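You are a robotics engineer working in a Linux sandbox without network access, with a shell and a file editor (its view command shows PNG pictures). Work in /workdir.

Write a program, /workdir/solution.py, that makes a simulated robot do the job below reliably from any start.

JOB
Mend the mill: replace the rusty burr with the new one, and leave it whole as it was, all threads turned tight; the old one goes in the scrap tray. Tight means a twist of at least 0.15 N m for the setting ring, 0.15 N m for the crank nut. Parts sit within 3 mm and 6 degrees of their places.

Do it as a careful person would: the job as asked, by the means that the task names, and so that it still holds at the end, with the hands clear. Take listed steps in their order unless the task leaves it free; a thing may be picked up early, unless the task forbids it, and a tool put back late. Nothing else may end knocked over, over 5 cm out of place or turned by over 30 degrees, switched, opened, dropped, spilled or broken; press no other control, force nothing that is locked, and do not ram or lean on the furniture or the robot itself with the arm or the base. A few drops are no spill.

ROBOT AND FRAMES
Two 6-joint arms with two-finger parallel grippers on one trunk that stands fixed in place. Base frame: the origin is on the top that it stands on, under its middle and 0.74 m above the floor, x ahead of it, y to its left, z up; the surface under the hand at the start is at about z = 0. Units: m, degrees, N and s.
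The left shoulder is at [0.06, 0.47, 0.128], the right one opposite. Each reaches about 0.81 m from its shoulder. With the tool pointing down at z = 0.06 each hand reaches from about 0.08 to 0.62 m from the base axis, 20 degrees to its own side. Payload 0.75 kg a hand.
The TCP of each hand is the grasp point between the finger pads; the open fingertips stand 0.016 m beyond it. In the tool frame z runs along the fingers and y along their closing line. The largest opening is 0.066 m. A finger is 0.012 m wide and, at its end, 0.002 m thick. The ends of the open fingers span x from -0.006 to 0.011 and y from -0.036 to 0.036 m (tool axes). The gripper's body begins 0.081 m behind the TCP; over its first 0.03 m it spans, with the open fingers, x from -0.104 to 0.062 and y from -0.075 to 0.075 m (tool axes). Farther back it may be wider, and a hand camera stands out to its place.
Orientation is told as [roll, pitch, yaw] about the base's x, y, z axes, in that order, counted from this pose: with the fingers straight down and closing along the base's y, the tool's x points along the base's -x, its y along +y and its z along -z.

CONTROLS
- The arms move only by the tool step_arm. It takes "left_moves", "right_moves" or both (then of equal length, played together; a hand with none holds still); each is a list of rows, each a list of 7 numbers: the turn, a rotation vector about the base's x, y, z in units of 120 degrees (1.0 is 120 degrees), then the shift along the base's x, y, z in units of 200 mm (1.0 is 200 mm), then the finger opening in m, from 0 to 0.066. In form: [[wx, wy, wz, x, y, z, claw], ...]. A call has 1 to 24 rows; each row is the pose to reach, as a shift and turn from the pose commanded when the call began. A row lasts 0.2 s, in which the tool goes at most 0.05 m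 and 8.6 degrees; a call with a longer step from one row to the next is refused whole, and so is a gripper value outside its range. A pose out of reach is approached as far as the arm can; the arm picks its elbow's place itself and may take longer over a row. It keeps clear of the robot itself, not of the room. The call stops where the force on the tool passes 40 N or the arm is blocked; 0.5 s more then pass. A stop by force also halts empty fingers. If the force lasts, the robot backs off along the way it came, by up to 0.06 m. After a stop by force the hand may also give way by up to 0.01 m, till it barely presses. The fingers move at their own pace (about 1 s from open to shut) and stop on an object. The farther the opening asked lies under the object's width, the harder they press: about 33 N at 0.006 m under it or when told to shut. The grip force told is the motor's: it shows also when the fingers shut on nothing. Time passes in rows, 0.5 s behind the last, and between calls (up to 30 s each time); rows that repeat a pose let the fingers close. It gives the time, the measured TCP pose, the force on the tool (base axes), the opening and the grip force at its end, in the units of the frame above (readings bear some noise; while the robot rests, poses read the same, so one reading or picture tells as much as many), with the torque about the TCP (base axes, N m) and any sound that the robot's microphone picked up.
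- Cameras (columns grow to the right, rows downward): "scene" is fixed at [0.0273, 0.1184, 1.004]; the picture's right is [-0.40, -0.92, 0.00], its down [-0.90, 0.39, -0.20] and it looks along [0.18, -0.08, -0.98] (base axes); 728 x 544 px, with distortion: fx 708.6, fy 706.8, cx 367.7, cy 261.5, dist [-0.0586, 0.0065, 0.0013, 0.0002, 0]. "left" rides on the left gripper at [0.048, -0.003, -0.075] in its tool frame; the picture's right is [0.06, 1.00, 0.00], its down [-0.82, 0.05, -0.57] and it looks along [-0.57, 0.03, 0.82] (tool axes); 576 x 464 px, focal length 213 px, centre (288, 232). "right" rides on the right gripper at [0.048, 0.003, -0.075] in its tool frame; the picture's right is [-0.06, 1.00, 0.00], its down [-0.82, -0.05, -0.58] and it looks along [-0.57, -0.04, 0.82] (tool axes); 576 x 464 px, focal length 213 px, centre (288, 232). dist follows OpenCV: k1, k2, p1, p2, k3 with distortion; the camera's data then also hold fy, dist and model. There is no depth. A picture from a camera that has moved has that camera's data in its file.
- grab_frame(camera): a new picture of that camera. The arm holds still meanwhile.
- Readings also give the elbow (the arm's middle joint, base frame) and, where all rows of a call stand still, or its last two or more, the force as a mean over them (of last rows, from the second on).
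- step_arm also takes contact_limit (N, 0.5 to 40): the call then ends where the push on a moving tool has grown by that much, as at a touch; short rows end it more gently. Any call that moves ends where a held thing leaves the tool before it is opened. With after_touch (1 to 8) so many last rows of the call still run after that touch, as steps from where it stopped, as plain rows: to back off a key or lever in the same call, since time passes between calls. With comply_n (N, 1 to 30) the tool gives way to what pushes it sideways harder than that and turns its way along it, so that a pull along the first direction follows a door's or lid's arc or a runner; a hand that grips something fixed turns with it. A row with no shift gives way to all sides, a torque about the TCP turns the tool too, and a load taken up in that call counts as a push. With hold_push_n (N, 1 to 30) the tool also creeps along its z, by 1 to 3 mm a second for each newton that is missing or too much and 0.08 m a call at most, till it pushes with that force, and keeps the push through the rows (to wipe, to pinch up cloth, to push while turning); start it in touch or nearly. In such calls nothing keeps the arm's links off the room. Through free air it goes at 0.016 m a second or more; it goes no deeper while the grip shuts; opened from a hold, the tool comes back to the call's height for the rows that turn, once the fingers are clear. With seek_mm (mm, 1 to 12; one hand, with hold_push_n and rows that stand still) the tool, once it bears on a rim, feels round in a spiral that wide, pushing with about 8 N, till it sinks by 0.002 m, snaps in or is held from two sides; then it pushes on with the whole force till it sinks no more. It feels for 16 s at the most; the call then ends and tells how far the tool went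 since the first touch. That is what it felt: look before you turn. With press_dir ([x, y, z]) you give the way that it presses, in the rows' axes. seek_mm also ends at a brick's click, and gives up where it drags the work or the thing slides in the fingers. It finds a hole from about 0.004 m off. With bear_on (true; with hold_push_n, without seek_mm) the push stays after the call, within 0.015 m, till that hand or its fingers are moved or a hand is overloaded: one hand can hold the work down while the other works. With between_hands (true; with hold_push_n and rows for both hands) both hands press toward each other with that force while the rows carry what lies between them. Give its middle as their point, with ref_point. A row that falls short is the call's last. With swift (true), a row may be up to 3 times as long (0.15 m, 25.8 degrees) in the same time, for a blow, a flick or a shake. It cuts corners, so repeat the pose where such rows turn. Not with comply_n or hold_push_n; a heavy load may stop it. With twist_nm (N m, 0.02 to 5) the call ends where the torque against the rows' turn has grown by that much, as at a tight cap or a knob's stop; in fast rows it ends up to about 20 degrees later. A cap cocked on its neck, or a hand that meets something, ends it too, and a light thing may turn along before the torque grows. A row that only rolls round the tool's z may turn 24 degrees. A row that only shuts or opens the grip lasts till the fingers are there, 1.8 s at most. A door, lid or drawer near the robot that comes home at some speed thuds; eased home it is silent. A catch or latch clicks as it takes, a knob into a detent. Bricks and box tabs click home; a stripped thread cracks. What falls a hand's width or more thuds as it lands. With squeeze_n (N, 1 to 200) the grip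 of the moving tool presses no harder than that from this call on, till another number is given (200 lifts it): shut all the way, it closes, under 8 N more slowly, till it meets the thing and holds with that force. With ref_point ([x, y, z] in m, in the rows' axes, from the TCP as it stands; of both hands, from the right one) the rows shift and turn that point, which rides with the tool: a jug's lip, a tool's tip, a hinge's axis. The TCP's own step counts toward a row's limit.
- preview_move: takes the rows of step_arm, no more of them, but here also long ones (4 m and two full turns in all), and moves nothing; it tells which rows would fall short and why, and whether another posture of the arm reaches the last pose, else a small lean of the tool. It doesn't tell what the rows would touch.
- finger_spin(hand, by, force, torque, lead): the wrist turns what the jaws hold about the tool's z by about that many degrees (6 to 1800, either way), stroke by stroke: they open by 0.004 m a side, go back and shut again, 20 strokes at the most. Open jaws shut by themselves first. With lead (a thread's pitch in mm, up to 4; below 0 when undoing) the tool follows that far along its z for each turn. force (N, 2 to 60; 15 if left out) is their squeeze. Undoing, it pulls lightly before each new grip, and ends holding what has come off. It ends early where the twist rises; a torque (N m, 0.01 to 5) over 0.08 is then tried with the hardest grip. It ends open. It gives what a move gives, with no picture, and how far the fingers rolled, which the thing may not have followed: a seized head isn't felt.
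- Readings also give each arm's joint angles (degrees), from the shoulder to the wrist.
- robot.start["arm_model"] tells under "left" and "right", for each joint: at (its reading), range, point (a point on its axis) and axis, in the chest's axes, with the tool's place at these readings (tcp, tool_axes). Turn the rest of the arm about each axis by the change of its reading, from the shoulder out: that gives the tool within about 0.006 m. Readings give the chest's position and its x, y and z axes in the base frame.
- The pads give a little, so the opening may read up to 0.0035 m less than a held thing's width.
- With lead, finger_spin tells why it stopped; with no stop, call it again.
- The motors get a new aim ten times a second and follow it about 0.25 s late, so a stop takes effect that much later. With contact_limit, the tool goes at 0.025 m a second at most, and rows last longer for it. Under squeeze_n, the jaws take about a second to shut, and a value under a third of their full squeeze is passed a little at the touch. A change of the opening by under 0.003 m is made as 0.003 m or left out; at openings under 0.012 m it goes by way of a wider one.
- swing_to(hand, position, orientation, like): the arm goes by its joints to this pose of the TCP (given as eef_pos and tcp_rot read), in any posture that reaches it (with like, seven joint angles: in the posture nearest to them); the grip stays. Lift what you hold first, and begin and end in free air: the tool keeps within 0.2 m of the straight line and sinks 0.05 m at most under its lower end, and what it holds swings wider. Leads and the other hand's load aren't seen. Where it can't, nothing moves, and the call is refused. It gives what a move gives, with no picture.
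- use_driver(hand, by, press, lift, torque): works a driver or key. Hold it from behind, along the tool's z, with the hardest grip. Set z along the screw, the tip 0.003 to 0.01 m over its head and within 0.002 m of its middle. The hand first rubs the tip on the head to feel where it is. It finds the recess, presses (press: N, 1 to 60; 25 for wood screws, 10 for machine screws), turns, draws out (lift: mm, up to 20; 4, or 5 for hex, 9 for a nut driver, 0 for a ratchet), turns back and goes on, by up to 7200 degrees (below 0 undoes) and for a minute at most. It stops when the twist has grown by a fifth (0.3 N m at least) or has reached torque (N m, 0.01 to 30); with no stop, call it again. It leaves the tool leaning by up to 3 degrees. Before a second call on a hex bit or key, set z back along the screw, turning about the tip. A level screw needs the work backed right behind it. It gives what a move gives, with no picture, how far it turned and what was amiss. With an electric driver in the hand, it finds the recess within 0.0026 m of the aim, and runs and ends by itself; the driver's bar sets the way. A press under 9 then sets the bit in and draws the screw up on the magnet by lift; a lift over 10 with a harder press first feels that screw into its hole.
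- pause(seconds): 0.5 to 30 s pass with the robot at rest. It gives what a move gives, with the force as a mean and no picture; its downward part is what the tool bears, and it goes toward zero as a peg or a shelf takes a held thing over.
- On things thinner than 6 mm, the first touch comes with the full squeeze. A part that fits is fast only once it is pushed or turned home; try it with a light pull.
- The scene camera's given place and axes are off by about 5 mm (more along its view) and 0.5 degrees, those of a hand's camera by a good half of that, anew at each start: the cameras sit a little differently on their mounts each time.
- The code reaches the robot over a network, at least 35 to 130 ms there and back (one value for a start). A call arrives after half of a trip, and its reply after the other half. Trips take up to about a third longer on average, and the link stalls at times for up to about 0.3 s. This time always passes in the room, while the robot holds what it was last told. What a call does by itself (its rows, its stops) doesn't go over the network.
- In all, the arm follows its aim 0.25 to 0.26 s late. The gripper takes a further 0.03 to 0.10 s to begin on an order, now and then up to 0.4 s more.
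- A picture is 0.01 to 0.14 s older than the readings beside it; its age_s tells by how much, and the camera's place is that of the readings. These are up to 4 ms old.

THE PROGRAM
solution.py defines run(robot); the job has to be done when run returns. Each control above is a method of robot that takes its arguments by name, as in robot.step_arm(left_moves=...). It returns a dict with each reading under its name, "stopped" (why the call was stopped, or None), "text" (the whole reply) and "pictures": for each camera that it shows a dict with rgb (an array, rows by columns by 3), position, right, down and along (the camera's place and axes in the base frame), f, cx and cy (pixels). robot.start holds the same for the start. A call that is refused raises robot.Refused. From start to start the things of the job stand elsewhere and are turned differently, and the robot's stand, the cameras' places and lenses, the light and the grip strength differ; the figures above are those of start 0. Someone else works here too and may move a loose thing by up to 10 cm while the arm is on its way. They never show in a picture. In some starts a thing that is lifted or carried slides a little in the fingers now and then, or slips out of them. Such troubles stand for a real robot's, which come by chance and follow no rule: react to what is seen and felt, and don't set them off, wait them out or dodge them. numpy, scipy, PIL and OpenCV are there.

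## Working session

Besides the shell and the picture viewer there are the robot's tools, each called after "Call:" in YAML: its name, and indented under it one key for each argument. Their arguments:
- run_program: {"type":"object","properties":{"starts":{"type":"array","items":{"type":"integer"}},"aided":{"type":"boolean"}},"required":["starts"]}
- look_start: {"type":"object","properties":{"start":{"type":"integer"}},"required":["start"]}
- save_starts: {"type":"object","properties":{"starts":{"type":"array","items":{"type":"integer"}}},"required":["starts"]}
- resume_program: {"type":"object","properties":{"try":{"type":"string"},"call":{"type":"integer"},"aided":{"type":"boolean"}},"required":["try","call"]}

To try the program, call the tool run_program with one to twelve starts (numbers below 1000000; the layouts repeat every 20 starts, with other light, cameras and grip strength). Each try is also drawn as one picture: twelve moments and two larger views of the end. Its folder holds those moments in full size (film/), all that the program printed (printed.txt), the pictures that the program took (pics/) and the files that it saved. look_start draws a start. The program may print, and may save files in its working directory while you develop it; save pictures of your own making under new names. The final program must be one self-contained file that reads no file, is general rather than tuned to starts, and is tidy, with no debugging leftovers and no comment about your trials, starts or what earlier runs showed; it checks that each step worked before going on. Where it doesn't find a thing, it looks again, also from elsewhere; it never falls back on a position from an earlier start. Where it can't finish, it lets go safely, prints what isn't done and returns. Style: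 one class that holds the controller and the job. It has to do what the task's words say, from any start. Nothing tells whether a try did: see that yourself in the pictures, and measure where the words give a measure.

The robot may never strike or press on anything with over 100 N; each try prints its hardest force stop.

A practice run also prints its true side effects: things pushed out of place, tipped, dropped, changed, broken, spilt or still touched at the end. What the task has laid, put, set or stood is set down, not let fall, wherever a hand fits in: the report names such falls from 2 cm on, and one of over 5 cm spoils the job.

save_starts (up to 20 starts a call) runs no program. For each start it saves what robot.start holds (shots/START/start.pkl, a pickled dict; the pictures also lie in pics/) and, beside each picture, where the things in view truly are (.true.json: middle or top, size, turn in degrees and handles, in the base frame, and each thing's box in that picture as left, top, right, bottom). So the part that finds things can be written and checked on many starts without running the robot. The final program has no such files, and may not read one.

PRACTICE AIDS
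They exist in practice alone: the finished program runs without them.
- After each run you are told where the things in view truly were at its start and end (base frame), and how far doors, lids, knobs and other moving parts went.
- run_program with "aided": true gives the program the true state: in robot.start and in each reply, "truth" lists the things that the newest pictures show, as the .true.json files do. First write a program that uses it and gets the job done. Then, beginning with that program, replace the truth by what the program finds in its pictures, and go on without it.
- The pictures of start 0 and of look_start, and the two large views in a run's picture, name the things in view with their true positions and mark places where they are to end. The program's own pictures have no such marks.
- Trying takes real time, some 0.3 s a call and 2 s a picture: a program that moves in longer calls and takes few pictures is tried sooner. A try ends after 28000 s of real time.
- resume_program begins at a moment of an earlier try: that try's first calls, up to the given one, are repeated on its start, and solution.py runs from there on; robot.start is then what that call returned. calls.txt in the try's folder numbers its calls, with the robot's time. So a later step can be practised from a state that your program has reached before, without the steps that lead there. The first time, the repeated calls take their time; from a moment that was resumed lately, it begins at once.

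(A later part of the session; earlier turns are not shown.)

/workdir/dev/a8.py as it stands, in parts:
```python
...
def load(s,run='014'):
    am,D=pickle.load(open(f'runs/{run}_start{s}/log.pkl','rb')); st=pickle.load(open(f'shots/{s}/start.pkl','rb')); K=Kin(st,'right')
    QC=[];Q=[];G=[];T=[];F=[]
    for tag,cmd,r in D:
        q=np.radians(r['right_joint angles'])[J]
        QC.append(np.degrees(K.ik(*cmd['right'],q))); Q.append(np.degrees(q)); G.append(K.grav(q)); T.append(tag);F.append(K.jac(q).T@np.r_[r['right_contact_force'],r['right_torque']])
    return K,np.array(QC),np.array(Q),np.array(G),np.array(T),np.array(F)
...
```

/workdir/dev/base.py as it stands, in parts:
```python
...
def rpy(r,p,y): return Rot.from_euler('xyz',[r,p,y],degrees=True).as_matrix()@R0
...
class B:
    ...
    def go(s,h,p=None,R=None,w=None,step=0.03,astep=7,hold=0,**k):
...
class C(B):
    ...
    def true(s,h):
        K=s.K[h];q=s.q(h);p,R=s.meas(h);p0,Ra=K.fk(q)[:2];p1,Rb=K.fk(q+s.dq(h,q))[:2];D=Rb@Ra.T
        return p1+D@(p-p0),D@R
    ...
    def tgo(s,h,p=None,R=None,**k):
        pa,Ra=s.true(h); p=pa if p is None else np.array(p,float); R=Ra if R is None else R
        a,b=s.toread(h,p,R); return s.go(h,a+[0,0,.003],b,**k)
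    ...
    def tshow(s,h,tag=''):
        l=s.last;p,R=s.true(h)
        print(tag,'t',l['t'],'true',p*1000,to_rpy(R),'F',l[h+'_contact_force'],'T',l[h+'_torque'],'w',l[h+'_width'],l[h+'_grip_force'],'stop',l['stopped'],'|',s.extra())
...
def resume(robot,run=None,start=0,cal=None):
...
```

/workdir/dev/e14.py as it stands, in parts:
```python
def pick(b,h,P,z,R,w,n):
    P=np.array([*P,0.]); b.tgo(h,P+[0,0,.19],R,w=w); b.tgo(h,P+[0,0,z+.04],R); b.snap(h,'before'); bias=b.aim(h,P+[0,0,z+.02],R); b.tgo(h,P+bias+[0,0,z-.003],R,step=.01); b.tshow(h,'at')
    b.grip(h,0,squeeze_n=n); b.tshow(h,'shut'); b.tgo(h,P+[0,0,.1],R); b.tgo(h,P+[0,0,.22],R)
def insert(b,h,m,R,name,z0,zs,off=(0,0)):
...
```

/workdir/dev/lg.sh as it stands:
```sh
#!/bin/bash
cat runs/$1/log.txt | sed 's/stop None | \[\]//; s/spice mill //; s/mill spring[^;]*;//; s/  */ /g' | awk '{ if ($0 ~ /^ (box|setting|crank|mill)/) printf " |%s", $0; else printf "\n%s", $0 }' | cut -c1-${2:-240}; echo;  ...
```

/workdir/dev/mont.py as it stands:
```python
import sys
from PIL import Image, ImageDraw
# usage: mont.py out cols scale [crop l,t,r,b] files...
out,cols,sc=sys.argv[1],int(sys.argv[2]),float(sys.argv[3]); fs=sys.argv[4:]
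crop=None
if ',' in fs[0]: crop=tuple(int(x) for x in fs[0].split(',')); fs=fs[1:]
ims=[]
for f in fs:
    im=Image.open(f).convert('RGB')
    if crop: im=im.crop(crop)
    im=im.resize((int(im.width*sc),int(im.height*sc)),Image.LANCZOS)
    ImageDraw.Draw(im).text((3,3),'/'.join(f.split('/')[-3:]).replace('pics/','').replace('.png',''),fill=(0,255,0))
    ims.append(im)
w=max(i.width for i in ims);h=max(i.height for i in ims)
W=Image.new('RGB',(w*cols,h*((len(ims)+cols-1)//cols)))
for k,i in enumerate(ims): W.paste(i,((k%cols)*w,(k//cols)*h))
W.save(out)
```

```bash
cd /workdir; dev/lg.sh 018_start0 400 | sed 's/\[0.21, -0.003, 0.08\]//; s/\[0.0, 0.16\]//; s/stop stopped.*|/STOP|/'
```

```text
turned t 600.6 true [210.78 -4.51 173.06] [ 0.36 0.29 -64.6 ] F [-0.9, -5.9, -3.2] T [0.21, -0.12, 0.05] w 0.023 21.8  | box  80.0 0 ; mill crank [0.217, 0.04, 0.153] 80.0 7 [0.127, 0.18]; crank nut [0.21, -0.003, 0.165] 71.0 0 [0.153, 0.177];
back t 605.9 true [209.83 -3.22 175.75] [ -0.45 0.35 -155.31] F [-0.2, 0.1, 0.3] T [-0.14, -0.01, 0.02] w 0.036 0.1 
turned t 612.7 true [210.04 -3.12 175.38] [ 0.36 0.39 -64.38] F [0.3, 0.6, 2.7] T [-0.03, -0.09, 0.03] w 0.0232 23.1  | box  80.0 0 ; mill crank [0.217, 0.04, 0.153] 80.0 7 [0.127, 0.18]; crank nut [0.21, -0.003, 0.164] 162.0 0 [0.153, 0.176];
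back t 618.1 true [210.12 -2.82 173.77] [ -0.35 0.35 -155.32] F [1.1, 1.1, 1.1] T [0.0, 0.01, -0.02] w 0.0362 0.1 
turned t 625.3 true [209.91 -2.72 173.29] [ 0.26 0.29 -64.49] F [0.1, 1.9, 2.3] T [0.0, -0.09, 0.03] w 0.023 22.8  | box  80.0 0 ; mill crank [0.217, 0.04, 0.153] 80.0 7 [0.127, 0.18]; crank nut [0.21, -0.003, 0.164] -107.0 0 [0.152, 0.175];
back t 630.6 true [209.61 -3.51 171.67] [ -0.06 0.14 -155.23] F [1.0, 2.6, 0.3] T [-0.07, 0.07, 0.02] w 0.036 0.0 
turned t 637.4 true [210.03 -3.52 171.29] [ 0.25 0.08 -64.7 ] F [-1.0, -0.2, 0.1] T [0.1, -0.15, 0.02] w 0.023 22.5  | box  80.0 0 ; mill crank [0.217, 0.04, 0.153] 80.0 7 [0.127, 0.18]; crank nut [0.21, -0.003, 0.163] -16.0 0 [0.152, 0.175];
back t 642.8 true [209.33 -4.01 171.89] [ 0.03 0.04 -155.13] F [-1.7, -5.4, -2.0] T [0.1, -0.01, 0.0] w 0.036 0.1 
turned t 649.4 true [210.44 -3.4 171.48] [ 0.15 0.08 -64.7 ] F [-0.4, -0.3, 1.9] T [0.12, -0.03, 0.04] w 0.0229 22.3  | box  80.0 0 ; mill crank [0.217, 0.04, 0.154] 80.0 6 [0.129, 0.179]; crank nut [0.21, -0.002, 0.163] 75.0 0 [0.151, 0.174];
back t 654.7 true [210.45 -2.71 171.87] [ -0.26 0.25 -155.13] F [0.4, -0.4, 0.8] T [0.03, 0.01, -0.02] w 0.0359 0.0 
turned t 661.9 true [209.75 -2.6 171.26] [ 0.36 0.29 -64.41] F [-0.4, -0.7, 0.3] T [0.18, -0.07, 0.07] w 0.0229 22.7  | box  80.0 0 ; mill crank [0.218, 0.039, 0.155] 79.0 4 [0.132, 0.179]; crank nut [0.21, -0.003, 0.162] 166.0 0 [0.151, 0.174];
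back t 667.3 true [209.73 -3.21 172.46] [ -0.16 0.24 -155.23] F [-1.1, -1.4, 0.0] T [-0.08, -0.04, -0.03] w 0.0359 0.0 
turned t 674.3 true [209.94 -2.91 172.15] [ 0.35 0.18 -64.6 ] F [0.7, 2.1, 3.0] T [-0.05, -0.08, 0.06] w 0.0231 22.6  | box  80.0 0 ; mill crank [0.218, 0.039, 0.156] 78.0 2 [0.134, 0.178]; crank nut [0.21, -0.003, 0.161] -103.0 0 [0.15, 0.173];
back t 679.6 true [209.92 -2.91 171.86] [ -0.16 0.34 -155.03] F [-0.8, -1.9, -0.4] T [0.03, 0.06, 0.02] w 0.0361 0.1 
turned t 686.4 true [210.13 -3.1 170. ] [ 0.06 0.01 -64.2 ] F [-0.3, -4.0, 1.5] T [0.16, -0.06, 0.1] w 0.0231 22.3  | box  80.0 0 ; mill crank [0.218, 0.038, 0.157] 78.0 0 [0.137, 0.177]; crank nut [0.21, -0.003, 0.161] -11.0 0 [0.149, 0.172];
back t 691.7 true [210.16 -2.89 167.77] [ 0.04 0.03 -155.26] F [0.0, 1.1, -0.9] T [0.01, 0.04, 0.01] w 0.0361 0.1 
turned t 694.3 true [209.24 -2.88 167.61] [ 0.03 -0.04 -170.24] F [-0.7, -2.0, 0.0] T [0.17, 0.06, -0.14] w 0.023 22.5 STOP| box  80.0 0 ; m
open t 696.4 true [209.66 -2.02 171.38] [ -0.36 0.19 -167.92] F [0.2, 3.3, -3.1] T [0.01, -0.08, -0.01] w 0.036 0.1  | box  80.0 0 ; mill crank [0.213, 0.039, 0.157] 85.0 0 [0.137, 0.177]; crank nut [0.21, -0.003, 0.161] -23.0 0 [0.149, 0.172];
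shut t 697.5 true [210.13 -2.31 173.65] [ -0.25 0.19 -168. ] F [-1.3, -2.7, -4.4] T [0.11, -0.16, 0.0] w 0.0229 33.2 
MARK before tight 698.3
press t 699.1 true [210.12 -2.72 173.45] [ -0.85 0.51 -168.02] F [-0.7, 0.3, 7.5] T [-0.49, 0.04, -0.06] w 0.0229 32.9 
t t 700.1 true [210.24 -2.82 173.43] [ -1.14 0.6 -170.63] F [0.1, 2.4, 7.0] T [-0.43, 0.0, 0.18] w 0.0229 32.9  | box  80.0 0 ; mill crank [0.215, 0.039, 0.157] 83.0 0 [0.137, 0.177]; crank nut [0.21, -0.003, 0.161] -25.0 0 [0.149, 0.172];
t t 701.2 true [210.42 -2.73 173.51] [ -1.29 0.58 -174.32] F [0.5, -0.1, 8.4] T [-0.37, 0.04, 0.16] w 0.0229 32.9  | box  80.0 0 ; mill crank [0.217, 0.039, 0.157] 80.0 0 [0.137, 0.177]; crank nut [0.21, -0.003, 0.161] -28.0 0 [0.149, 0.172];
t t 702.3 true [210.44 -2.85 173.46] [ -1.51 0.88 -178.33] F [0.3, 1.3, 8.7] T [-0.45, 0.04, 0.17] w 0.0229 33.0  | box  80.0 0 ; mill crank [0.219, 0.038, 0.157] 77.0 0 [0.137, 0.177]; crank nut [0.21, -0.003, 0.161] -31.0 0 [0.149, 0.172];
t t 703.4 true [210.44 -2.85 173.26] [ -1.57 0.78 178.17] F [0.3, 0.0, 4.6] T [-0.27, 0.04, 0.27] w 0.0229 33.0  | box  80.0 0 ; mill crank [0.22, 0.038, 0.157] 76.0 0 [0.137, 0.177]; crank nut [0.21, -0.003, 0.161] -34.0 0 [0.149, 0.172];
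t t 704.5 true [210.54 -2.85 173.25] [ -1.61 0.7 174.17] F [-1.8, -6.0, 1.9] T [-0.03, -0.07, 0.24] w 0.0229 32.9  | box  80.0 0 ; mill crank [0.221, 0.038, 0.157] 75.0 0 [0.137, 0.177]; crank nut [0.21, -0.003, 0.161] -38.0 0 [0.149, 0.172];
t t 705.6 true [210.74 -2.96 173.21] [ -1.65 0.82 170.38] F [1.8, -0.2, 6.2] T [-0.3, 0.04, 0.3] w 0.0229 32.9  | box  80.0 0 ; mill crank [0.221, 0.038, 0.157] 74.0 0 [0.137, 0.177]; crank nut [0.21, -0.003, 0.161] -40.0 0 [0.149, 0.172];
t t 706.7 true [211.24 -3.27 173.29] [ -1.69 0.76 166.58] F [0.1, -1.9, 5.0] T [-0.09, -0.05, 0.34] w 0.0229 32.6  | box  80.0 0 ; mill crank [0.222, 0.037, 0.157] 73.0 0 [0.137, 0.177]; crank nut [0.21, -0.003, 0.161] -42.0 0 [0.149, 0.172];
t t 707.8 true [211.74 -3.47 173.27] [ -1.72 0.81 162.08] F [-1.0, -7.6, 0.1] T [0.03, -0.04, 0.29] w 0.023 33.1  | box  80.0 0 ; mill crank [0.222, 0.037, 0.157] 73.0 0 [0.137, 0.177]; crank nut [0.21, -0.003, 0.161] -43.0 0 [0.149, 0.172];
t t 709.0 true [212.1 -3.59 173.29] [ -1.75 0.77 157.79] F [-0.9, -6.7, 3.3] T [-0.06, -0.01, 0.26] w 0.023 32.9  | box  80.0 0 ; mill crank [0.223, 0.037, 0.157] 72.0 0 [0.137, 0.177]; crank nut [0.21, -0.002, 0.161] -44.0 0 [0.149, 0.172];
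t t 710.1 true [212.71 -4.09 173.46] [ -1.68 0.66 153.09] F [0.1, -3.8, 6.4] T [-0.13, 0.08, 0.19] w 0.0228 33.7  | box  80.0 0 ; mill crank [0.223, 0.037, 0.157] 72.0 0 [0.137, 0.177]; crank nut [0.21, -0.002, 0.161] -44.0 0 [0.149, 0.172];
t t 711.2 true [212.8 -4.29 173.36] [ -1.75 0.63 149.49] F [-0.5, -3.9, 6.1] T [-0.09, 0.06, 0.25] w 0.0229 33.0  | box [0.21, -0.002, 0.08] 80.0 0 ; mill crank [0.223, 0.038, 0.157] 72.0 0 [0.137, 0.177]; crank nut [0.21, -0.002, 0.161] -44.0 0 [0.149, 0.172];
t t 712.3 true [212.7 -4.39 173.36] [ -1.72 0.52 145.49] F [-0.3, -4.2, 4.4] T [-0.07, 0.06, 0.29] w 0.0229 33.1  | box [0.21, -0.002, 0.08] 80.0 0 ; mill crank [0.223, 0.038, 0.157] 71.0 0 [0.137, 0.177]; crank nut [0.21, -0.002, 0.161] -45.0 0 [0.149, 0.172];
t t 713.4 true [212.03 -4.18 172.97] [ -1.7 0.41 141.89] F [-1.3, -6.0, -0.4] T [-0.07, 0.0, 0.32] w 0.0229 32.8  | box [0.21, -0.002, 0.08] 80.0 0 ; mill crank [0.223, 0.037, 0.157] 71.0 0 [0.137, 0.177]; crank nut [0.21, -0.002, 0.161] -46.0 0 [0.149, 0.172];
t t 714.5 true [212.12 -4.2 173.07] [ -1.67 0.52 137.79] F [-0.1, -3.2, 5.2] T [-0.13, 0.05, 0.28] w 0.0228 32.4  | box [0.21, -0.002, 0.08] 80.0 0 ; mill crank [0.224, 0.037, 0.157] 70.0 0 [0.137, 0.177]; crank nut [0.21, -0.002, 0.161] -46.0 0 [0.149, 0.172];
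t t 715.6 true [212.6 -4.99 173.05] [ -1.62 0.46 132.79] F [-2.1, -7.7, 2.5] T [-0.07, 0.11, 0.19] w 0.0225 33.0  | box [0.21, -0.002, 0.08] 80.0 0 ; mill crank [0.224, 0.038, 0.157] 70.0 0 [0.137, 0.177]; crank nut [0.21, -0.002, 0.161] -47.0 0 [0.149, 0.172];
t t 716.7 true [212.89 -5.5 173.17] [ -1.53 0.47 129.19] F [-1.3, -7.4, 3.6] T [-0.09, 0.1, 0.2] w 0.0223 33.1  | box [0.21, -0.002, 0.08] 80.0 0 ; mill crank [0.224, 0.038, 0.157] 70.0 0 [0.137, 0.178]; crank nut [0.21, -0.002, 0.161] -47.0 0 [0.149, 0.173];
t t 717.8 true [212.99 -6.09 173.27] [ -1.45 0.39 125.69] F [-2.7, -10.8, -0.5] T [-0.04, 0.03, 0.28] w 0.0223 32.9  | box [0.21, -0.002, 0.08] 80.0 0 [0.0, 0.161]; mill crank [0.224, 0.038, 0.157] 70.0 0 [0.137, 0.178]; crank nut [0.21, -0.001, 0.161] -47.0 0 [0.149, 0.173];
t t 718.9 true [213.17 -6.29 173.46] [ -1.45 0.34 121.19] F [-2.4, -10.9, 0.4] T [-0.01, 0.08, 0.24] w 0.0218 33.3  | box [0.21, -0.001, 0.081] 80.0 1 [0.0, 0.161]; mill crank [0.224, 0.039, 0.157] 69.0 1 [0.137, 0.178]; crank nut [0.21, -0.001, 0.161] -47.0 1 [0.15, 0.173];
t t 720.0 true [213.36 -5.6 174.17] [ -1.47 0.39 117.1 ] F [-2.2, -10.6, 1.3] T [-0.02, 0.09, 0.18] w 0.0214 33.0  | box [0.21, -0.001, 0.081] 80.0 1 [0.0, 0.162]; mill crank [0.225, 0.04, 0.157] 69.0 1 [0.137, 0.178]; crank nut [0.21, 0.001, 0.162] -47.0 1 [0.15, 0.174];
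t t 721.2 true [213.49 -5.6 174.47] [ -1.49 0.28 112.2 ] F [-2.2, -11.7, 0.2] T [0.05, 0.03, 0.07] w 0.0207 33.1  | box [0.21, 0.0, 0.081] 80.0 1 [0.0, 0.163]; mill crank [0.225, 0.041, 0.158] 69.0 1 [0.136, 0.179]; crank nut [0.21, 0.002, 0.162] -48.0 1 [0.15, 0.174];
t t 722.3 true [213.47 -5.5 174.86] [ -1.55 0.19 109.29] F [-1.5, -6.0, 5.0] T [-0.15, 0.1, 0.18] w 0.0204 33.1  | box [0.21, 0.0, 0.082] 80.0 2 [0.0, 0.163]; mill crank [0.225, 0.042, 0.158] 69.0 2 [0.136, 0.179]; crank nut [0.21, 0.003, 0.162] -48.0 2 [0.15, 0.174];
t t 723.4 true [213.46 -6. 175.07] [ -1.48 0.21 103.7 ] F [-2.0, -9.5, 2.7] T [0.0, 0.08, -0.06] w 0.0186 32.6  | box [0.21, 0.001, 0.082] 80.0 2 [0.0, 0.165]; mill crank [0.225, 0.044, 0.158] 69.0 2 [0.135, 0.18]; crank nut [0.211, 0.005, 0.163] -48.0 2 [0.151, 0.175];
t t 724.8 true [216.82 -6.42 174.84] [-1.66 0.26 99.8 ] F [1.0, -0.1, 3.4] T [0.07, 0.04, 0.06] w 0.0 26.6 STOP| box [0.211, 0.004, 0.084] 80.0 5 [0.0, 0.169]; mill crank [0.226, 0.05, 
t t 725.9 true [216.13 -7.03 175.07] [-1.54 0.3 96.39] F [-0.1, -1.7, 1.6] T [0.08, -0.1, 0.0] w 0.0 25.2  | box [0.211, 0.004, 0.084] 80.0 5 [0.0, 0.169]; mill crank [0.226, 0.05, 0.158] 69.0 5 [0.134, 0.182]; crank nut [0.212, 0.011, 0.165] -48.0 5 [0.152, 0.177];
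t t 727.0 true [215.9 -8.02 174.98] [-1.42 0.38 91.99] F [-0.5, -3.6, -1.4] T [0.14, -0.05, 0.07] w 0.0 25.5  | box [0.211, 0.004, 0.084] 80.0 4 [0.0, 0.168]; mill crank [0.226, 0.049, 0.158] 69.0 4 [0.134, 0.182]; crank nut [0.212, 0.01, 0.164] -48.0 4 [0.152, 0.177];
t t 728.1 true [215.59 -8.81 176.29] [-1.41 0.52 88.5 ] F [-2.9, -5.8, -1.0] T [-0.09, -0.04, 0.04] w 0.0 25.8  | box [0.211, 0.004, 0.084] 80.0 4 [0.0, 0.168]; mill crank [0.226, 0.048, 0.158] 69.0 4 [0.134, 0.181]; crank nut [0.212, 0.009, 0.164] -48.0 4 [0.152, 0.177];
MARK tight 729.0

678 729.0 s step_arm
```

```bash
cd /workdir; python3 - <<'EOF'
import pickle
L=pickle.load(open('runs/017_start0/log.pkl','rb'))
for x in L[-1]['truth']: print(x)
EOF
grep -n "525.7\|52[6-9]\.[0-9]" runs/017_start0/calls.txt
cat > dev/e18.py <<'EOF'
exec(open('/workdir/dev/e14.py').read().split('def run')[0])
def run(robot):
    b=resume(robot); h='right'; b.w[h]=.042; b.resync(h)
    m=np.array([.210,-.003,0])
    b.tgo(h,b.true(h)[0]+[0,0,.05]); b.roll(h,-100)
    pick(b,h,(.26,-.3),.028,rpy(0,0,30),.04,25)
    b.tgo(h,m+[0,0,.22],rpy(0,0,72)); b.roll(h,133)
    mm=insert(b,h,m,rpy(0,0,205),'crank nut',.192,(.18,.172,.166))
    R=rpy(0,0,-65)
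    b.roll(h,-270); b.tshow(h,'turned'); b.peek('nut','box')
    for i in range(7):
        b.grip(h,.036); b.tgo(h,m+[0,0,.168-i*.0004],R); b.roll(h,270); b.tshow(h,'back')
        b.grip(h,0,squeeze_n=200); r=b.roll(h,-270 if i<6 else -180); b.tshow(h,'turned'); b.peek('nut','box')
    b.grip(h,.036); b.roll(h,180); b.grip(h,0);
    b.mark('before tight')
    b.go(h,b.cmd[h][0]-[0,0,.012]); b.tshow(h,'press')
    for i in range(60):
        b.roll(h,-4); b.tshow(h,'t'); b.peek('nut')
        if abs(b.last[h+'_torque'][2])>.27: break
    for i in range(10):
        b.roll(h,3); b.tshow(h,'u'); b.peek('nut')
    b.mark('tight')
EOF
cat dev/base.py dev/e18.py > solution.py
```

```text
{'name': 'spice mill box', 'centre': [0.21, -0.003, 0.08], 'size': [0.12, 0.12, 0.16], 'yaw': 80.0, 'tilt': 0, 'foot_top_z': [0.0, 0.16]}
{'name': 'new burr', 'centre': [0.21, -0.002, 0.091], 'size': [0.035, 0.035, 0.042], 'yaw': -3.0, 'tilt': 0, 'foot_top_z': [0.07, 0.112]}
{'name': 'mill spring', 'centre': [0.21, -0.003, 0.12], 'size': [0.016, 0.015, 0.016], 'yaw': 51.0, 'tilt': 0, 'foot_top_z': [0.112, 0.127]}
{'name': 'mill crank', 'centre': [0.217, 0.04, 0.153], 'size': [0.104, 0.024, 0.04], 'yaw': 80.0, 'tilt': 7, 'foot_top_z': [0.127, 0.18]}
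{'name': 'setting ring', 'centre': [0.21, -0.003, 0.132], 'size': [0.03, 0.03, 0.01], 'yaw': -104.0, 'tilt': 0, 'foot_top_z': [0.127, 0.137]}
{'name': 'crank nut', 'centre': [0.212, -0.002, 0.187], 'size': [0.024, 0.024, 0.023], 'yaw': -20.0, 'tilt': 0, 'foot_top_z': [0.175, 0.198]}
{'name': 'rusty burr', 'centre': [0.197, -0.261, 0.021], 'size': [0.035, 0.035, 0.042], 'yaw': 63.0, 'tilt': 0, 'foot_top_z': [0.0, 0.042]}
{'name': 'scrap tray', 'top': [0.291, 0.189, 0.004], 'size': [0.104, 0.084], 'yaw': 97.0}
{'name': 'scrap tray', 'centre': [0.291, 0.189, 0.012], 'size': [0.11, 0.09, 0.024], 'yaw': 97.0, 'tilt': 0, 'foot_top_z': [0.0, 0.024]}
{'name': 'mill parts board', 'centre': [0.309, -0.257, 0.009], 'size': [0.22, 0.18, 0.017], 'yaw': 90.0, 'tilt': 0, 'foot_top_z': [0.0, 0.017]}
495:495 525.7 s swing_to
496:496 526.8 s step_arm
497:497 528.6 s step_arm
```

Call:
resume_program:
  try: "017_start0"
  call: 495
  aided: true

```text
start 0: the program ran to its end; ended at 683 s after 155 calls; force stops 0; side effects: ml nut is still touched; picture: runs/019_start0/film.png
truly, at the start (base frame, m): spice mill box middle [0.21, 0.0, 0.08], turned 63.0 degrees; new burr middle [0.321, -0.212, 0.029], turned 34.0 degrees; mill crank middle [0.23, 0.037, 0.157], turned 63.0 degrees; setting ring middle [0.21, 0.0, 0.132], turned 63.0 degrees; crank nut middle [0.21, 0.0, 0.161], turned 63.0 degrees; rusty burr middle [0.21, 0.0, 0.091], turned 63.0 degrees; scrap tray top [0.291, 0.189, 0.004], turned 97.0 degrees; scrap tray middle [0.291, 0.189, 0.012], turned 97.0 degrees; mill parts board middle [0.308, -0.257, 0.009], turned 90.0 degrees
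truly, at the end (base frame, m): spice mill box middle [0.21, -0.002, 0.08], turned 80.0 degrees; new burr middle [0.21, -0.002, 0.091], turned -3.0 degrees; mill spring middle [0.21, -0.002, 0.12], turned 51.0 degrees; mill crank middle [0.272, -0.198, 0.028], turned 72.0 degrees; setting ring middle [0.21, -0.002, 0.132], turned -104.0 degrees; crank nut middle [0.21, -0.002, 0.161], turned 7.0 degrees; rusty burr middle [0.197, -0.261, 0.021], turned 63.0 degrees; scrap tray top [0.291, 0.189, 0.004], turned 97.0 degrees; scrap tray middle [0.291, 0.189, 0.012], turned 97.0 degrees; mill parts board middle [0.309, -0.257, 0.009], turned 90.0 degrees
```

```bash
cd /workdir; dev/lg.sh 019_start0 400 | sed 's/\[0.21, -0.003, 0.08\]//; s/\[0.0, 0.16\]//; s/stop stopped.*|/STOP|/; s/F \[[^]]*\]//; s/crank nut//' | grep -v "aim\|^back"
```

```text
at t 546.5 true [ 261.69 -300.77 29.33] [ 0.02 -0.51 30.11]  T [-0.12, 0.06, -0.01] w 0.0415 0.1 
shut t 548.1 true [ 261.62 -300.93 28.35] [ 0.23 -0.54 30.41]  T [-0.13, 0.05, 0.06] w 0.023 22.8  | box  80.0 0 ;  [0.212, -0.001, 0.191] -20.0 0 [0.18, 0.203];
in hand [ 1.44 0.91 0. ]
down 0.180 t 561.3 true [209.14 -2.52 176.9 ] [ 0.42 -0.17 -154.87]  T [-0.15, 0.01, -0.01] w 0.023 22.7  | box  80.0 0 ;  [0.211, -0.002, 0.17] -19.0 0 [0.159, 0.182];
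down 0.172 t 562.4 true [208.34 -3.01 172.33] [ 0.42 -0.28 -155.01]  T [-0.13, -0.01, -0.01] w 0.023 22.6  | box  80.0 0 ;  [0.21, -0.003, 0.166] -19.0 0 [0.154, 0.177];
down 0.166 t 563.6 true [208.44 -3.31 172.18] [ -0.16 0.24 -155.04]  T [-0.28, 0.02, -0.01] w 0.023 23.0  | box  80.0 0 ;  [0.21, -0.003, 0.166] -19.0 0 [0.154, 0.177];
turned t 567.1 true [210.62 -3.9 170.93] [ 0.46 0.37 -64.82]  T [-0.04, -0.01, 0.04] w 0.023 23.2  | box  80.0 0 ;  [0.21, -0.003, 0.165] 72.0 0 [0.153, 0.177];
turned t 577.2 true [210.42 -3.51 172.66] [ 0.36 0.29 -64.4 ]  T [-0.06, -0.06, 0.05] w 0.0228 33.3  | box  80.0 0 ;  [0.21, -0.003, 0.164] 163.0 0 [0.153, 0.176];
turned t 587.0 true [209.64 -2.51 171.17] [ 0.36 0.27 -64.7 ]  T [0.11, -0.05, 0.07] w 0.0228 32.8  | box  80.0 0 ;  [0.21, -0.003, 0.164] -106.0 0 [0.152, 0.175];
turned t 596.9 true [210.24 -2.9 170.48] [ 0.25 0.19 -64.61]  T [-0.12, -0.07, 0.05] w 0.0228 33.3  | box  80.0 0 ;  [0.21, -0.003, 0.163] -15.0 0 [0.152, 0.175];
turned t 607.1 true [210.14 -2.8 168.85] [ 0.25 0.07 -64.71]  T [0.16, -0.22, 0.05] w 0.0227 32.9  | box  80.0 0 ;  [0.21, -0.003, 0.163] 76.0 0 [0.151, 0.174];
turned t 616.8 true [209.84 -2.61 168.36] [ 0.45 0.07 -64.82]  T [-0.12, -0.04, 0.04] w 0.0229 32.8  | box  80.0 0 ;  [0.21, -0.003, 0.162] 167.0 0 [0.15, 0.174];
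turned t 626.5 true [210.14 -2.7 167.85] [ 0.35 0.08 -64.52]  T [-0.12, -0.06, 0.0] w 0.0229 32.9  | box  80.0 0 ;  [0.21, -0.003, 0.161] -101.0 0 [0.15, 0.173];
turned t 635.5 true [209.46 -2.59 167.48] [ 0.18 -0.35 25.33]  T [-0.23, -0.14, 0.0] w 0.0228 33.0  | box [0.21, -0.002, 0.08] 80.0 0 ;  [0.21, -0.002, 0.161] 80.0 0 [0.15, 0.173];
MARK before tight 641.0
press t 641.8 true [209.36 -2.91 165.41] [ -1.14 1.18 -154.92]  T [-0.47, 0.04, -0.02] w 0.0217 33.3 
t t 642.8 true [209.34 -2.91 165.4 ] [ -1.2 1.13 -158.72]  T [-0.37, -0.05, -0.01] w 0.0216 32.9  |  [0.21, -0.002, 0.161] 77.0 0 [0.149, 0.173];
t t 643.9 true [209.36 -2.81 165.41] [ -1.26 0.98 -162.41]  T [0.01, -0.2, 0.06] w 0.0216 32.6  |  [0.21, -0.002, 0.161] 73.0 0 [0.149, 0.173];
t t 645.0 true [209.38 -2.8 165.42] [ -1.19 0.82 -166.7 ]  T [-0.12, 0.05, 0.05] w 0.0217 32.7  |  [0.21, -0.002, 0.161] 69.0 0 [0.149, 0.172];
t t 646.1 true [209.34 -2.7 165.42] [ -1.25 0.7 -170.29]  T [-0.18, -0.07, 0.04] w 0.0216 33.0  |  [0.21, -0.002, 0.161] 66.0 0 [0.149, 0.172];
t t 647.2 true [209.29 -2.49 165.29] [ -1.27 0.68 -174.59]  T [-0.34, 0.0, 0.03] w 0.0219 32.9  |  [0.21, -0.002, 0.161] 61.0 0 [0.149, 0.172];
t t 648.4 true [209.37 -2.49 165.29] [ -1.31 0.57 -178.48]  T [0.12, -0.07, 0.04] w 0.0219 33.3  |  [0.21, -0.002, 0.161] 57.0 0 [0.149, 0.172];
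t t 649.5 true [209.34 -2.51 165.22] [ -1.36 0.48 177.73]  T [-0.12, -0.1, 0.01] w 0.0219 32.3  |  [0.21, -0.002, 0.161] 54.0 0 [0.149, 0.172];
t t 650.6 true [209.35 -2.41 165.19] [ -1.37 0.4 173.03]  T [-0.14, 0.1, 0.04] w 0.0219 33.4  |  [0.21, -0.002, 0.161] 49.0 0 [0.149, 0.172];
t t 651.7 true [209.36 -2.4 165.19] [ -1.43 0.32 169.63]  T [-0.22, -0.04, 0.01] w 0.0219 33.2  |  [0.21, -0.002, 0.161] 46.0 0 [0.149, 0.172];
t t 652.8 true [209.36 -2.39 165.19] [ -1.48 0.16 165.83]  T [-0.2, -0.1, 0.06] w 0.0219 33.3  |  [0.21, -0.002, 0.161] 42.0 0 [0.149, 0.172];
t t 653.9 true [209.37 -2.3 165.09] [ -1.51 0.11 161.43]  T [-0.23, -0.06, 0.03] w 0.0219 32.4  |  [0.21, -0.002, 0.161] 37.0 0 [0.149, 0.172];
t t 655.0 true [209.38 -2.3 165.12] [ -1.57 -0.03 157.63]  T [-0.19, -0.03, 0.01] w 0.0219 33.0  |  [0.21, -0.002, 0.161] 34.0 0 [0.149, 0.172];
t t 656.4 true [209.38 -2.3 165.12] [ -1.52 -0.16 153.43]  T [0.07, -0.05, 0.05] w 0.0219 33.4  |  [0.21, -0.002, 0.161] 29.0 0 [0.149, 0.172];
t t 657.5 true [209.49 -2.19 165.08] [ -1.58 -0.28 149.63]  T [0.15, -0.1, 0.05] w 0.0219 33.2  |  [0.21, -0.002, 0.161] 26.0 0 [0.149, 0.172];
t t 658.6 true [209.49 -2.19 164.98] [ -1.54 -0.38 145.33]  T [0.27, -0.12, 0.0] w 0.0219 33.1  |  [0.21, -0.002, 0.161] 21.0 0 [0.149, 0.172];
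t t 659.7 true [209.47 -2.2 164.98] [ -1.51 -0.38 141.33]  T [0.23, -0.07, 0.05] w 0.0219 32.9  |  [0.21, -0.002, 0.161] 17.0 0 [0.149, 0.172];
t t 660.8 true [209.46 -2.1 164.98] [ -1.5 -0.58 137.53]  T [0.28, -0.34, 0.07] w 0.0219 32.4  |  [0.21, -0.002, 0.161] 14.0 0 [0.149, 0.172];
t t 662.1 true [209.56 -1.91 164.91] [ -1.39 -0.66 133.52]  T [0.22, -0.13, 0.01] w 0.0219 33.0  |  [0.21, -0.002, 0.161] 10.0 0 [0.149, 0.172];
t t 663.2 true [209.57 -1.9 164.88] [ -1.38 -0.73 129.42]  T [0.2, -0.16, 0.09] w 0.0219 33.2  |  [0.21, -0.002, 0.161] 6.0 0 [0.149, 0.172];
t t 664.3 true [209.56 -1.91 164.91] [ -1.3 -0.83 126.01]  T [0.25, -0.33, 0.05] w 0.0219 32.5  |  [0.21, -0.002, 0.161] 2.0 0 [0.149, 0.172];
t t 665.4 true [209.66 -1.91 164.91] [ -1.31 -0.89 122.01]  T [-0.08, -0.19, 0.11] w 0.0219 33.2  |  [0.21, -0.002, 0.161] -2.0 0 [0.149, 0.172];
t t 666.5 true [209.68 -1.9 164.81] [ -1.23 -0.97 118.4 ]  T [0.28, -0.23, 0.14] w 0.0219 32.8  |  [0.21, -0.002, 0.161] -5.0 0 [0.149, 0.172];
t t 667.6 true [209.66 -1.8 164.78] [ -1.17 -0.93 114.7 ]  T [-0.04, -0.24, 0.18] w 0.0219 33.4  |  [0.21, -0.002, 0.161] -9.0 0 [0.149, 0.172];
t t 668.8 true [209.76 -1.8 164.78] [ -1.01 -1.08 110.79]  T [-0.01, -0.2, 0.19] w 0.0219 33.2  |  [0.21, -0.002, 0.161] -13.0 0 [0.149, 0.172];
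t t 669.9 true [209.8 -1.8 164.78] [ -1.06 -1.23 106.88]  T [-0.21, -0.11, 0.17] w 0.0218 33.4  |  [0.21, -0.002, 0.161] -16.0 0 [0.149, 0.172];
t t 671.1 true [209.78 -1.81 164.67] [ -1.03 -1.27 103.07]  T [-0.02, -0.2, 0.3] w 0.0218 33.2  |  [0.21, -0.002, 0.161] -20.0 0 [0.149, 0.172];
u t 672.2 true [209.77 -1.8 164.67] [ -1.03 -1.28 103.17]  T [0.11, -0.11, -0.1] w 0.0218 32.6  |  [0.21, -0.002, 0.161] -20.0 0 [0.149, 0.172];
u t 673.3 true [209.76 -1.8 164.7 ] [ -1.05 -1.28 105.68]  T [0.06, -0.02, -0.2] w 0.0218 33.2  |  [0.21, -0.002, 0.161] -18.0 0 [0.149, 0.172];
u t 674.4 true [209.66 -1.8 164.71] [ -0.98 -1.2 108.58]  T [0.09, -0.03, -0.18] w 0.0218 32.9  |  [0.21, -0.002, 0.161] -15.0 0 [0.149, 0.172];
u t 675.5 true [209.66 -1.8 164.71] [ -1.03 -1.22 111.68]  T [0.15, 0.03, -0.21] w 0.0218 33.3  |  [0.21, -0.002, 0.161] -12.0 0 [0.149, 0.172];
u t 676.6 true [209.66 -1.89 164.71] [ -1.08 -1.14 114.89]  T [0.07, 0.0, -0.18] w 0.0218 32.8  |  [0.21, -0.002, 0.161] -9.0 0 [0.149, 0.172];
u t 677.7 true [209.67 -1.88 164.71] [ -1.04 -1.16 118.19]  T [0.07, -0.03, -0.15] w 0.0218 32.5  |  [0.21, -0.002, 0.161] -5.0 0 [0.149, 0.172];
u t 678.8 true [209.66 -1.89 164.74] [ -1.1 -1.07 121.2 ]  T [0.12, -0.03, -0.11] w 0.0218 33.1  |  [0.21, -0.002, 0.161] -2.0 0 [0.149, 0.172];
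u t 679.9 true [209.58 -1.88 164.72] [ -1.15 -0.97 124.11]  T [0.21, 0.17, -0.08] w 0.0218 33.4  |  [0.21, -0.002, 0.161] 0.0 0 [0.149, 0.172];
u t 681.0 true [209.56 -1.88 164.72] [ -1.13 -0.88 127.42]  T [-0.07, 0.06, -0.09] w 0.0218 33.5  |  [0.21, -0.002, 0.161] 4.0 0 [0.149, 0.172];
u t 682.1 true [209.55 -1.89 164.75] [ -1.12 -0.89 130.82]  T [0.12, -0.05, -0.05] w 0.0218 33.1  |  [0.21, -0.002, 0.161] 7.0 0 [0.149, 0.172];
MARK tight 683.0

650 683.0 s step_arm
```

Call:
save_starts:
  starts: [20,21,22,23,24,25,26,27,28,29,30,31,32,33,34,35,36,37,38,39]

```text
shots/20: start.pkl, pics/000_scene.true.json, pics/000_right.true.json, pics/000_left.true.json
shots/21: start.pkl, pics/000_scene.true.json, pics/000_right.true.json, pics/000_left.true.json
shots/22: start.pkl, pics/000_scene.true.json, pics/000_right.true.json, pics/000_left.true.json
shots/23: start.pkl, pics/000_scene.true.json, pics/000_right.true.json, pics/000_left.true.json
shots/24: start.pkl, pics/000_scene.true.json, pics/000_right.true.json, pics/000_left.true.json
shots/25: start.pkl, pics/000_scene.true.json, pics/000_right.true.json, pics/000_left.true.json
shots/26: start.pkl, pics/000_scene.true.json, pics/000_right.true.json, pics/000_left.true.json
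shots/27: start.pkl, pics/000_scene.true.json, pics/000_right.true.json, pics/000_left.true.json
shots/28: start.pkl, pics/000_scene.true.json, pics/000_right.true.json, pics/000_left.true.json
shots/29: start.pkl, pics/000_scene.true.json, pics/000_right.true.json, pics/000_left.true.json
shots/30: start.pkl, pics/000_scene.true.json, pics/000_right.true.json, pics/000_left.true.json
shots/31: start.pkl, pics/000_scene.true.json, pics/000_right.true.json, pics/000_left.true.json
shots/32: start.pkl, pics/000_scene.true.json, pics/000_right.true.json, pics/000_left.true.json
shots/33: start.pkl, pics/000_scene.true.json, pics/000_right.true.json, pics/000_left.true.json
shots/34: start.pkl, pics/000_scene.true.json, pics/000_right.true.json, pics/000_left.true.json
shots/35: start.pkl, pics/000_scene.true.json, pics/000_right.true.json, pics/000_left.true.json
shots/36: start.pkl, pics/000_scene.true.json, pics/000_right.true.json, pics/000_left.true.json
shots/37: start.pkl, pics/000_scene.true.json, pics/000_right.true.json, pics/000_left.true.json
shots/38: start.pkl, pics/000_scene.true.json, pics/000_right.true.json, pics/000_left.true.json
shots/39: start.pkl, pics/000_scene.true.json, pics/000_right.true.json, pics/000_left.true.json
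```

```bash
cd /workdir; python3 dev/mont.py v/a.png 5 0.45 $(for s in $(seq 20 39); do ls shots/$s/pics/*scene.png; done)
```

```text
(no output)
```

View /workdir/v/a.png

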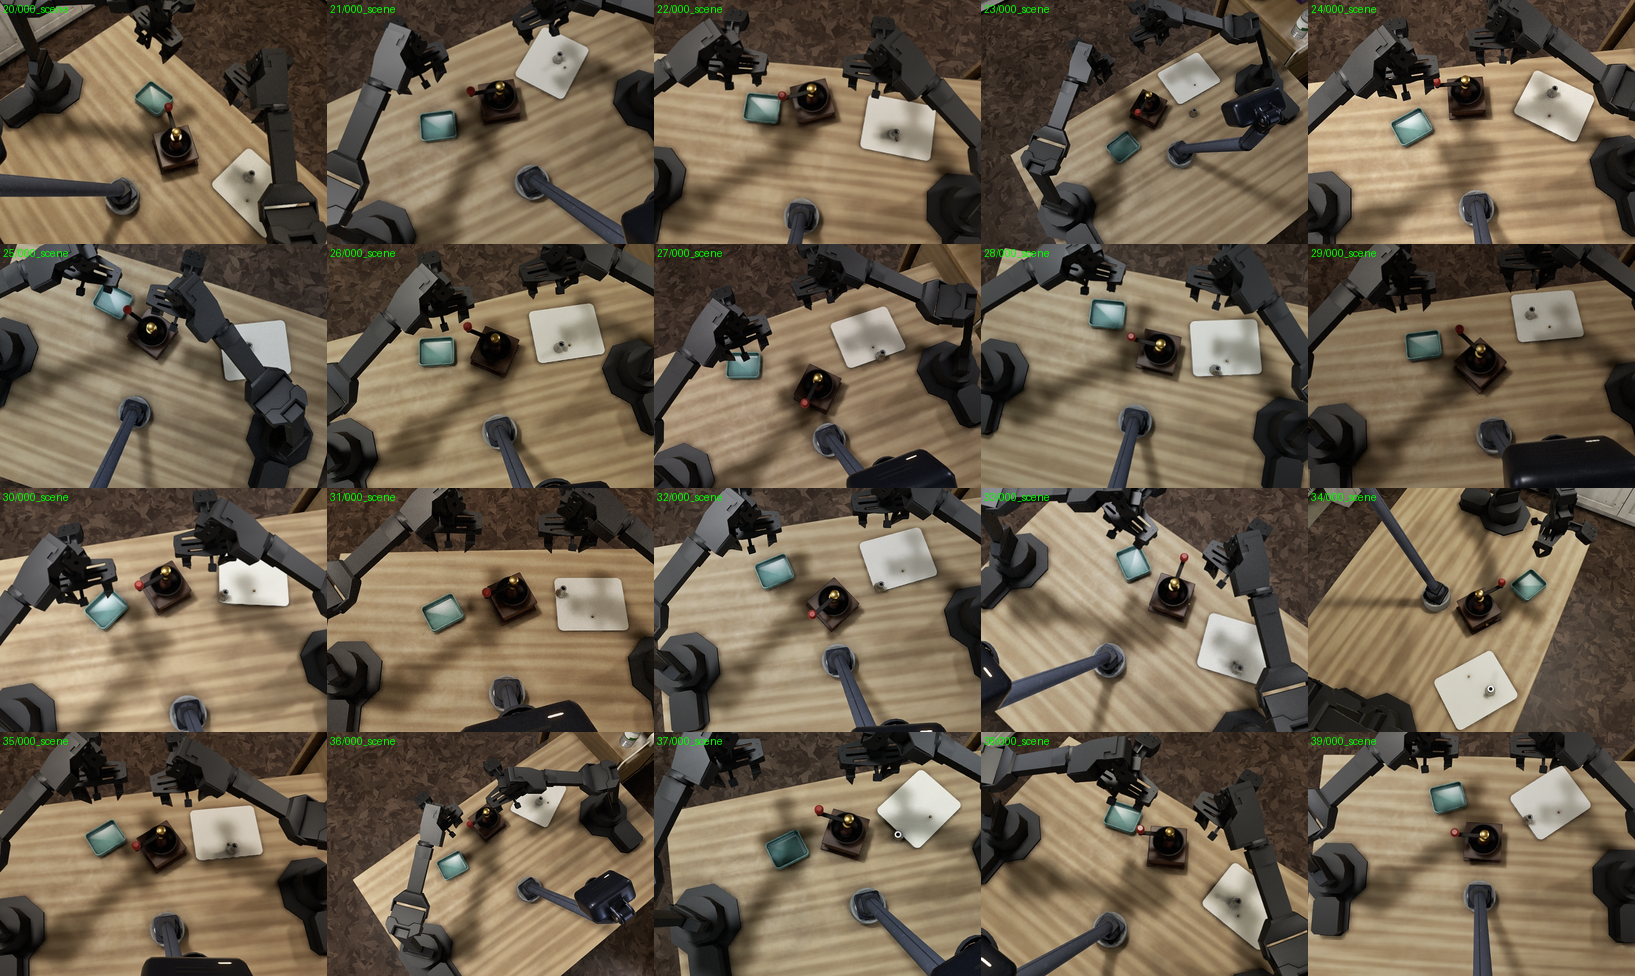

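```bash
cd /workdir; python3 - <<'EOF'
import pickle,numpy as np
st=pickle.load(open('shots/3/start.pkl','rb'))
print([k for k in st]); 
for c,p in st['pictures'].items(): print(c,{k:(v if k!='rgb' else v.shape) for k,v in p.items()})
print(st['arm_model']['right']); print(st['text'][-600:])
EOF
python3 dev/mont.py v/a.png 2 1.3 runs/013_start0/pics/293_right.png runs/009_start0/pics/091_right.png
```

```text
['stopped', 'text', 't', 'left_eef_pos', 'left_tcp_rot', 'left_contact_force', 'left_torque', 'left_width', 'left_grip_force', 'left_joint angles', 'left_elbow', 'right_eef_pos', 'right_tcp_rot', 'right_contact_force', 'right_torque', 'right_width', 'right_grip_force', 'right_joint angles', 'right_elbow', 'chest position', 'chest axes', 'pictures', 'arm_model']
scene {'position': array([-0.0859, -0.0099,  0.922 ]), 'right': array([ 0.2097, -0.9778,  0.    ]), 'down': array([-0.9347, -0.2004, -0.2935]), 'along': array([ 0.287 ,  0.0615, -0.956 ]), 'f': 708.6, 'cx': 367.7, 'cy': 261.5, 'fy': 706.8, 'dist': array([-0.0586,  0.0065,  0.0013,  0.0002,  0.    ]), 'model': 'radial', 'age_s': 0.11, 'rgb': (544, 728, 3)}
right {'position': array([ 0.2863, -0.113 ,  0.3432]), 'right': array([ 0.0547,  0.9984, -0.0131]), 'down': array([ 0.8225, -0.0376,  0.5675]), 'along': array([ 0.5661, -0.0418, -0.8233]), 'f': 212.8, 'cx': 288.0, 'cy': 232.0, 'age_s': 0.112, 'rgb': (464, 576, 3)}
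left {'position': array([0.2452, 0.1965, 0.3439]), 'right': array([-0.0561,  0.9984,  0.0123]), 'down': array([0.8227, 0.0392, 0.5672]), 'along': array([ 0.5658,  0.042 , -0.8235]), 'f': 212.8, 'cx': 288.0, 'cy': 232.0, 'age_s': 0.104, 'rgb': (464, 576, 3)}
{'at': [52.36, 20.32, 0.0, 54.65, 0.08, 105.98, 52.05], 'range': [[-175.0, 175.0], [-104.0, 70.0], [0.0, 0.0], [2.0, 178.0], [-175.0, 175.0], [-105.0, 126.0], [-175.0, 175.0]], 'point': [[0.06, -0.47, -0.048], [0.06, -0.47, 0.0], [0.06, -0.47, 0.0], [0.1577, -0.3433, 0.2607], [0.2757, -0.1903, 0.3126], [0.3346, -0.1139, 0.3385], [0.3335, -0.1151, 0.2338]], 'axis': [[0.0, 0.0, 1.0], [-0.7919, 0.6107, 0.0], [0.0, 0.0, 0.0], [-0.7919, 0.6107, 0.0], [0.5898, 0.7648, 0.2594], [-0.7921, 0.6104, 0.0013], [-0.0111, -0.0123, -0.9999]], 'slides': [False, False, False, False, False, False, False], 'tcp': [0.3325, -0.1163, 0.1388], 'tool_axes': [[-0.9999, -0.0049, 0.0104], [-0.0051, 0.9999, -0.0122], [-0.0103, -0.0123, -0.9999]]}
ft_contact_force: [-0.7, -0.5, 1.2]
left_torque: [-0.01, -0.01, 0.03]
left_width: 0.066
left_grip_force: 0.1
left_joint angles: [49.4, 0.5, 0.0, 81.9, 0.0, 98.6, 49.1]
left_elbow: [0.1008, 0.4229, 0.428]
right_eef_pos: [0.3324, -0.1165, 0.2668]
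right_tcp_rot: [-0.7, 0.6, 0.3]
right_contact_force: [-0.6, 0.1, 0.1]
right_torque: [-0.03, 0.01, 0.0]
right_width: 0.066
right_grip_force: 0.0
right_joint angles: [52.4, 20.3, 0.0, 54.6, 0.1, 106.0, 52.1]
right_elbow: [0.1579, -0.3431, 0.389]
chest position: [0.0001, 0.0001, 0.1279]
chest axes: [[1.0, -0.0004, 0.0], [0.0004, 1.0, 0.0], [0.0, 0.0, 1.0]]
```

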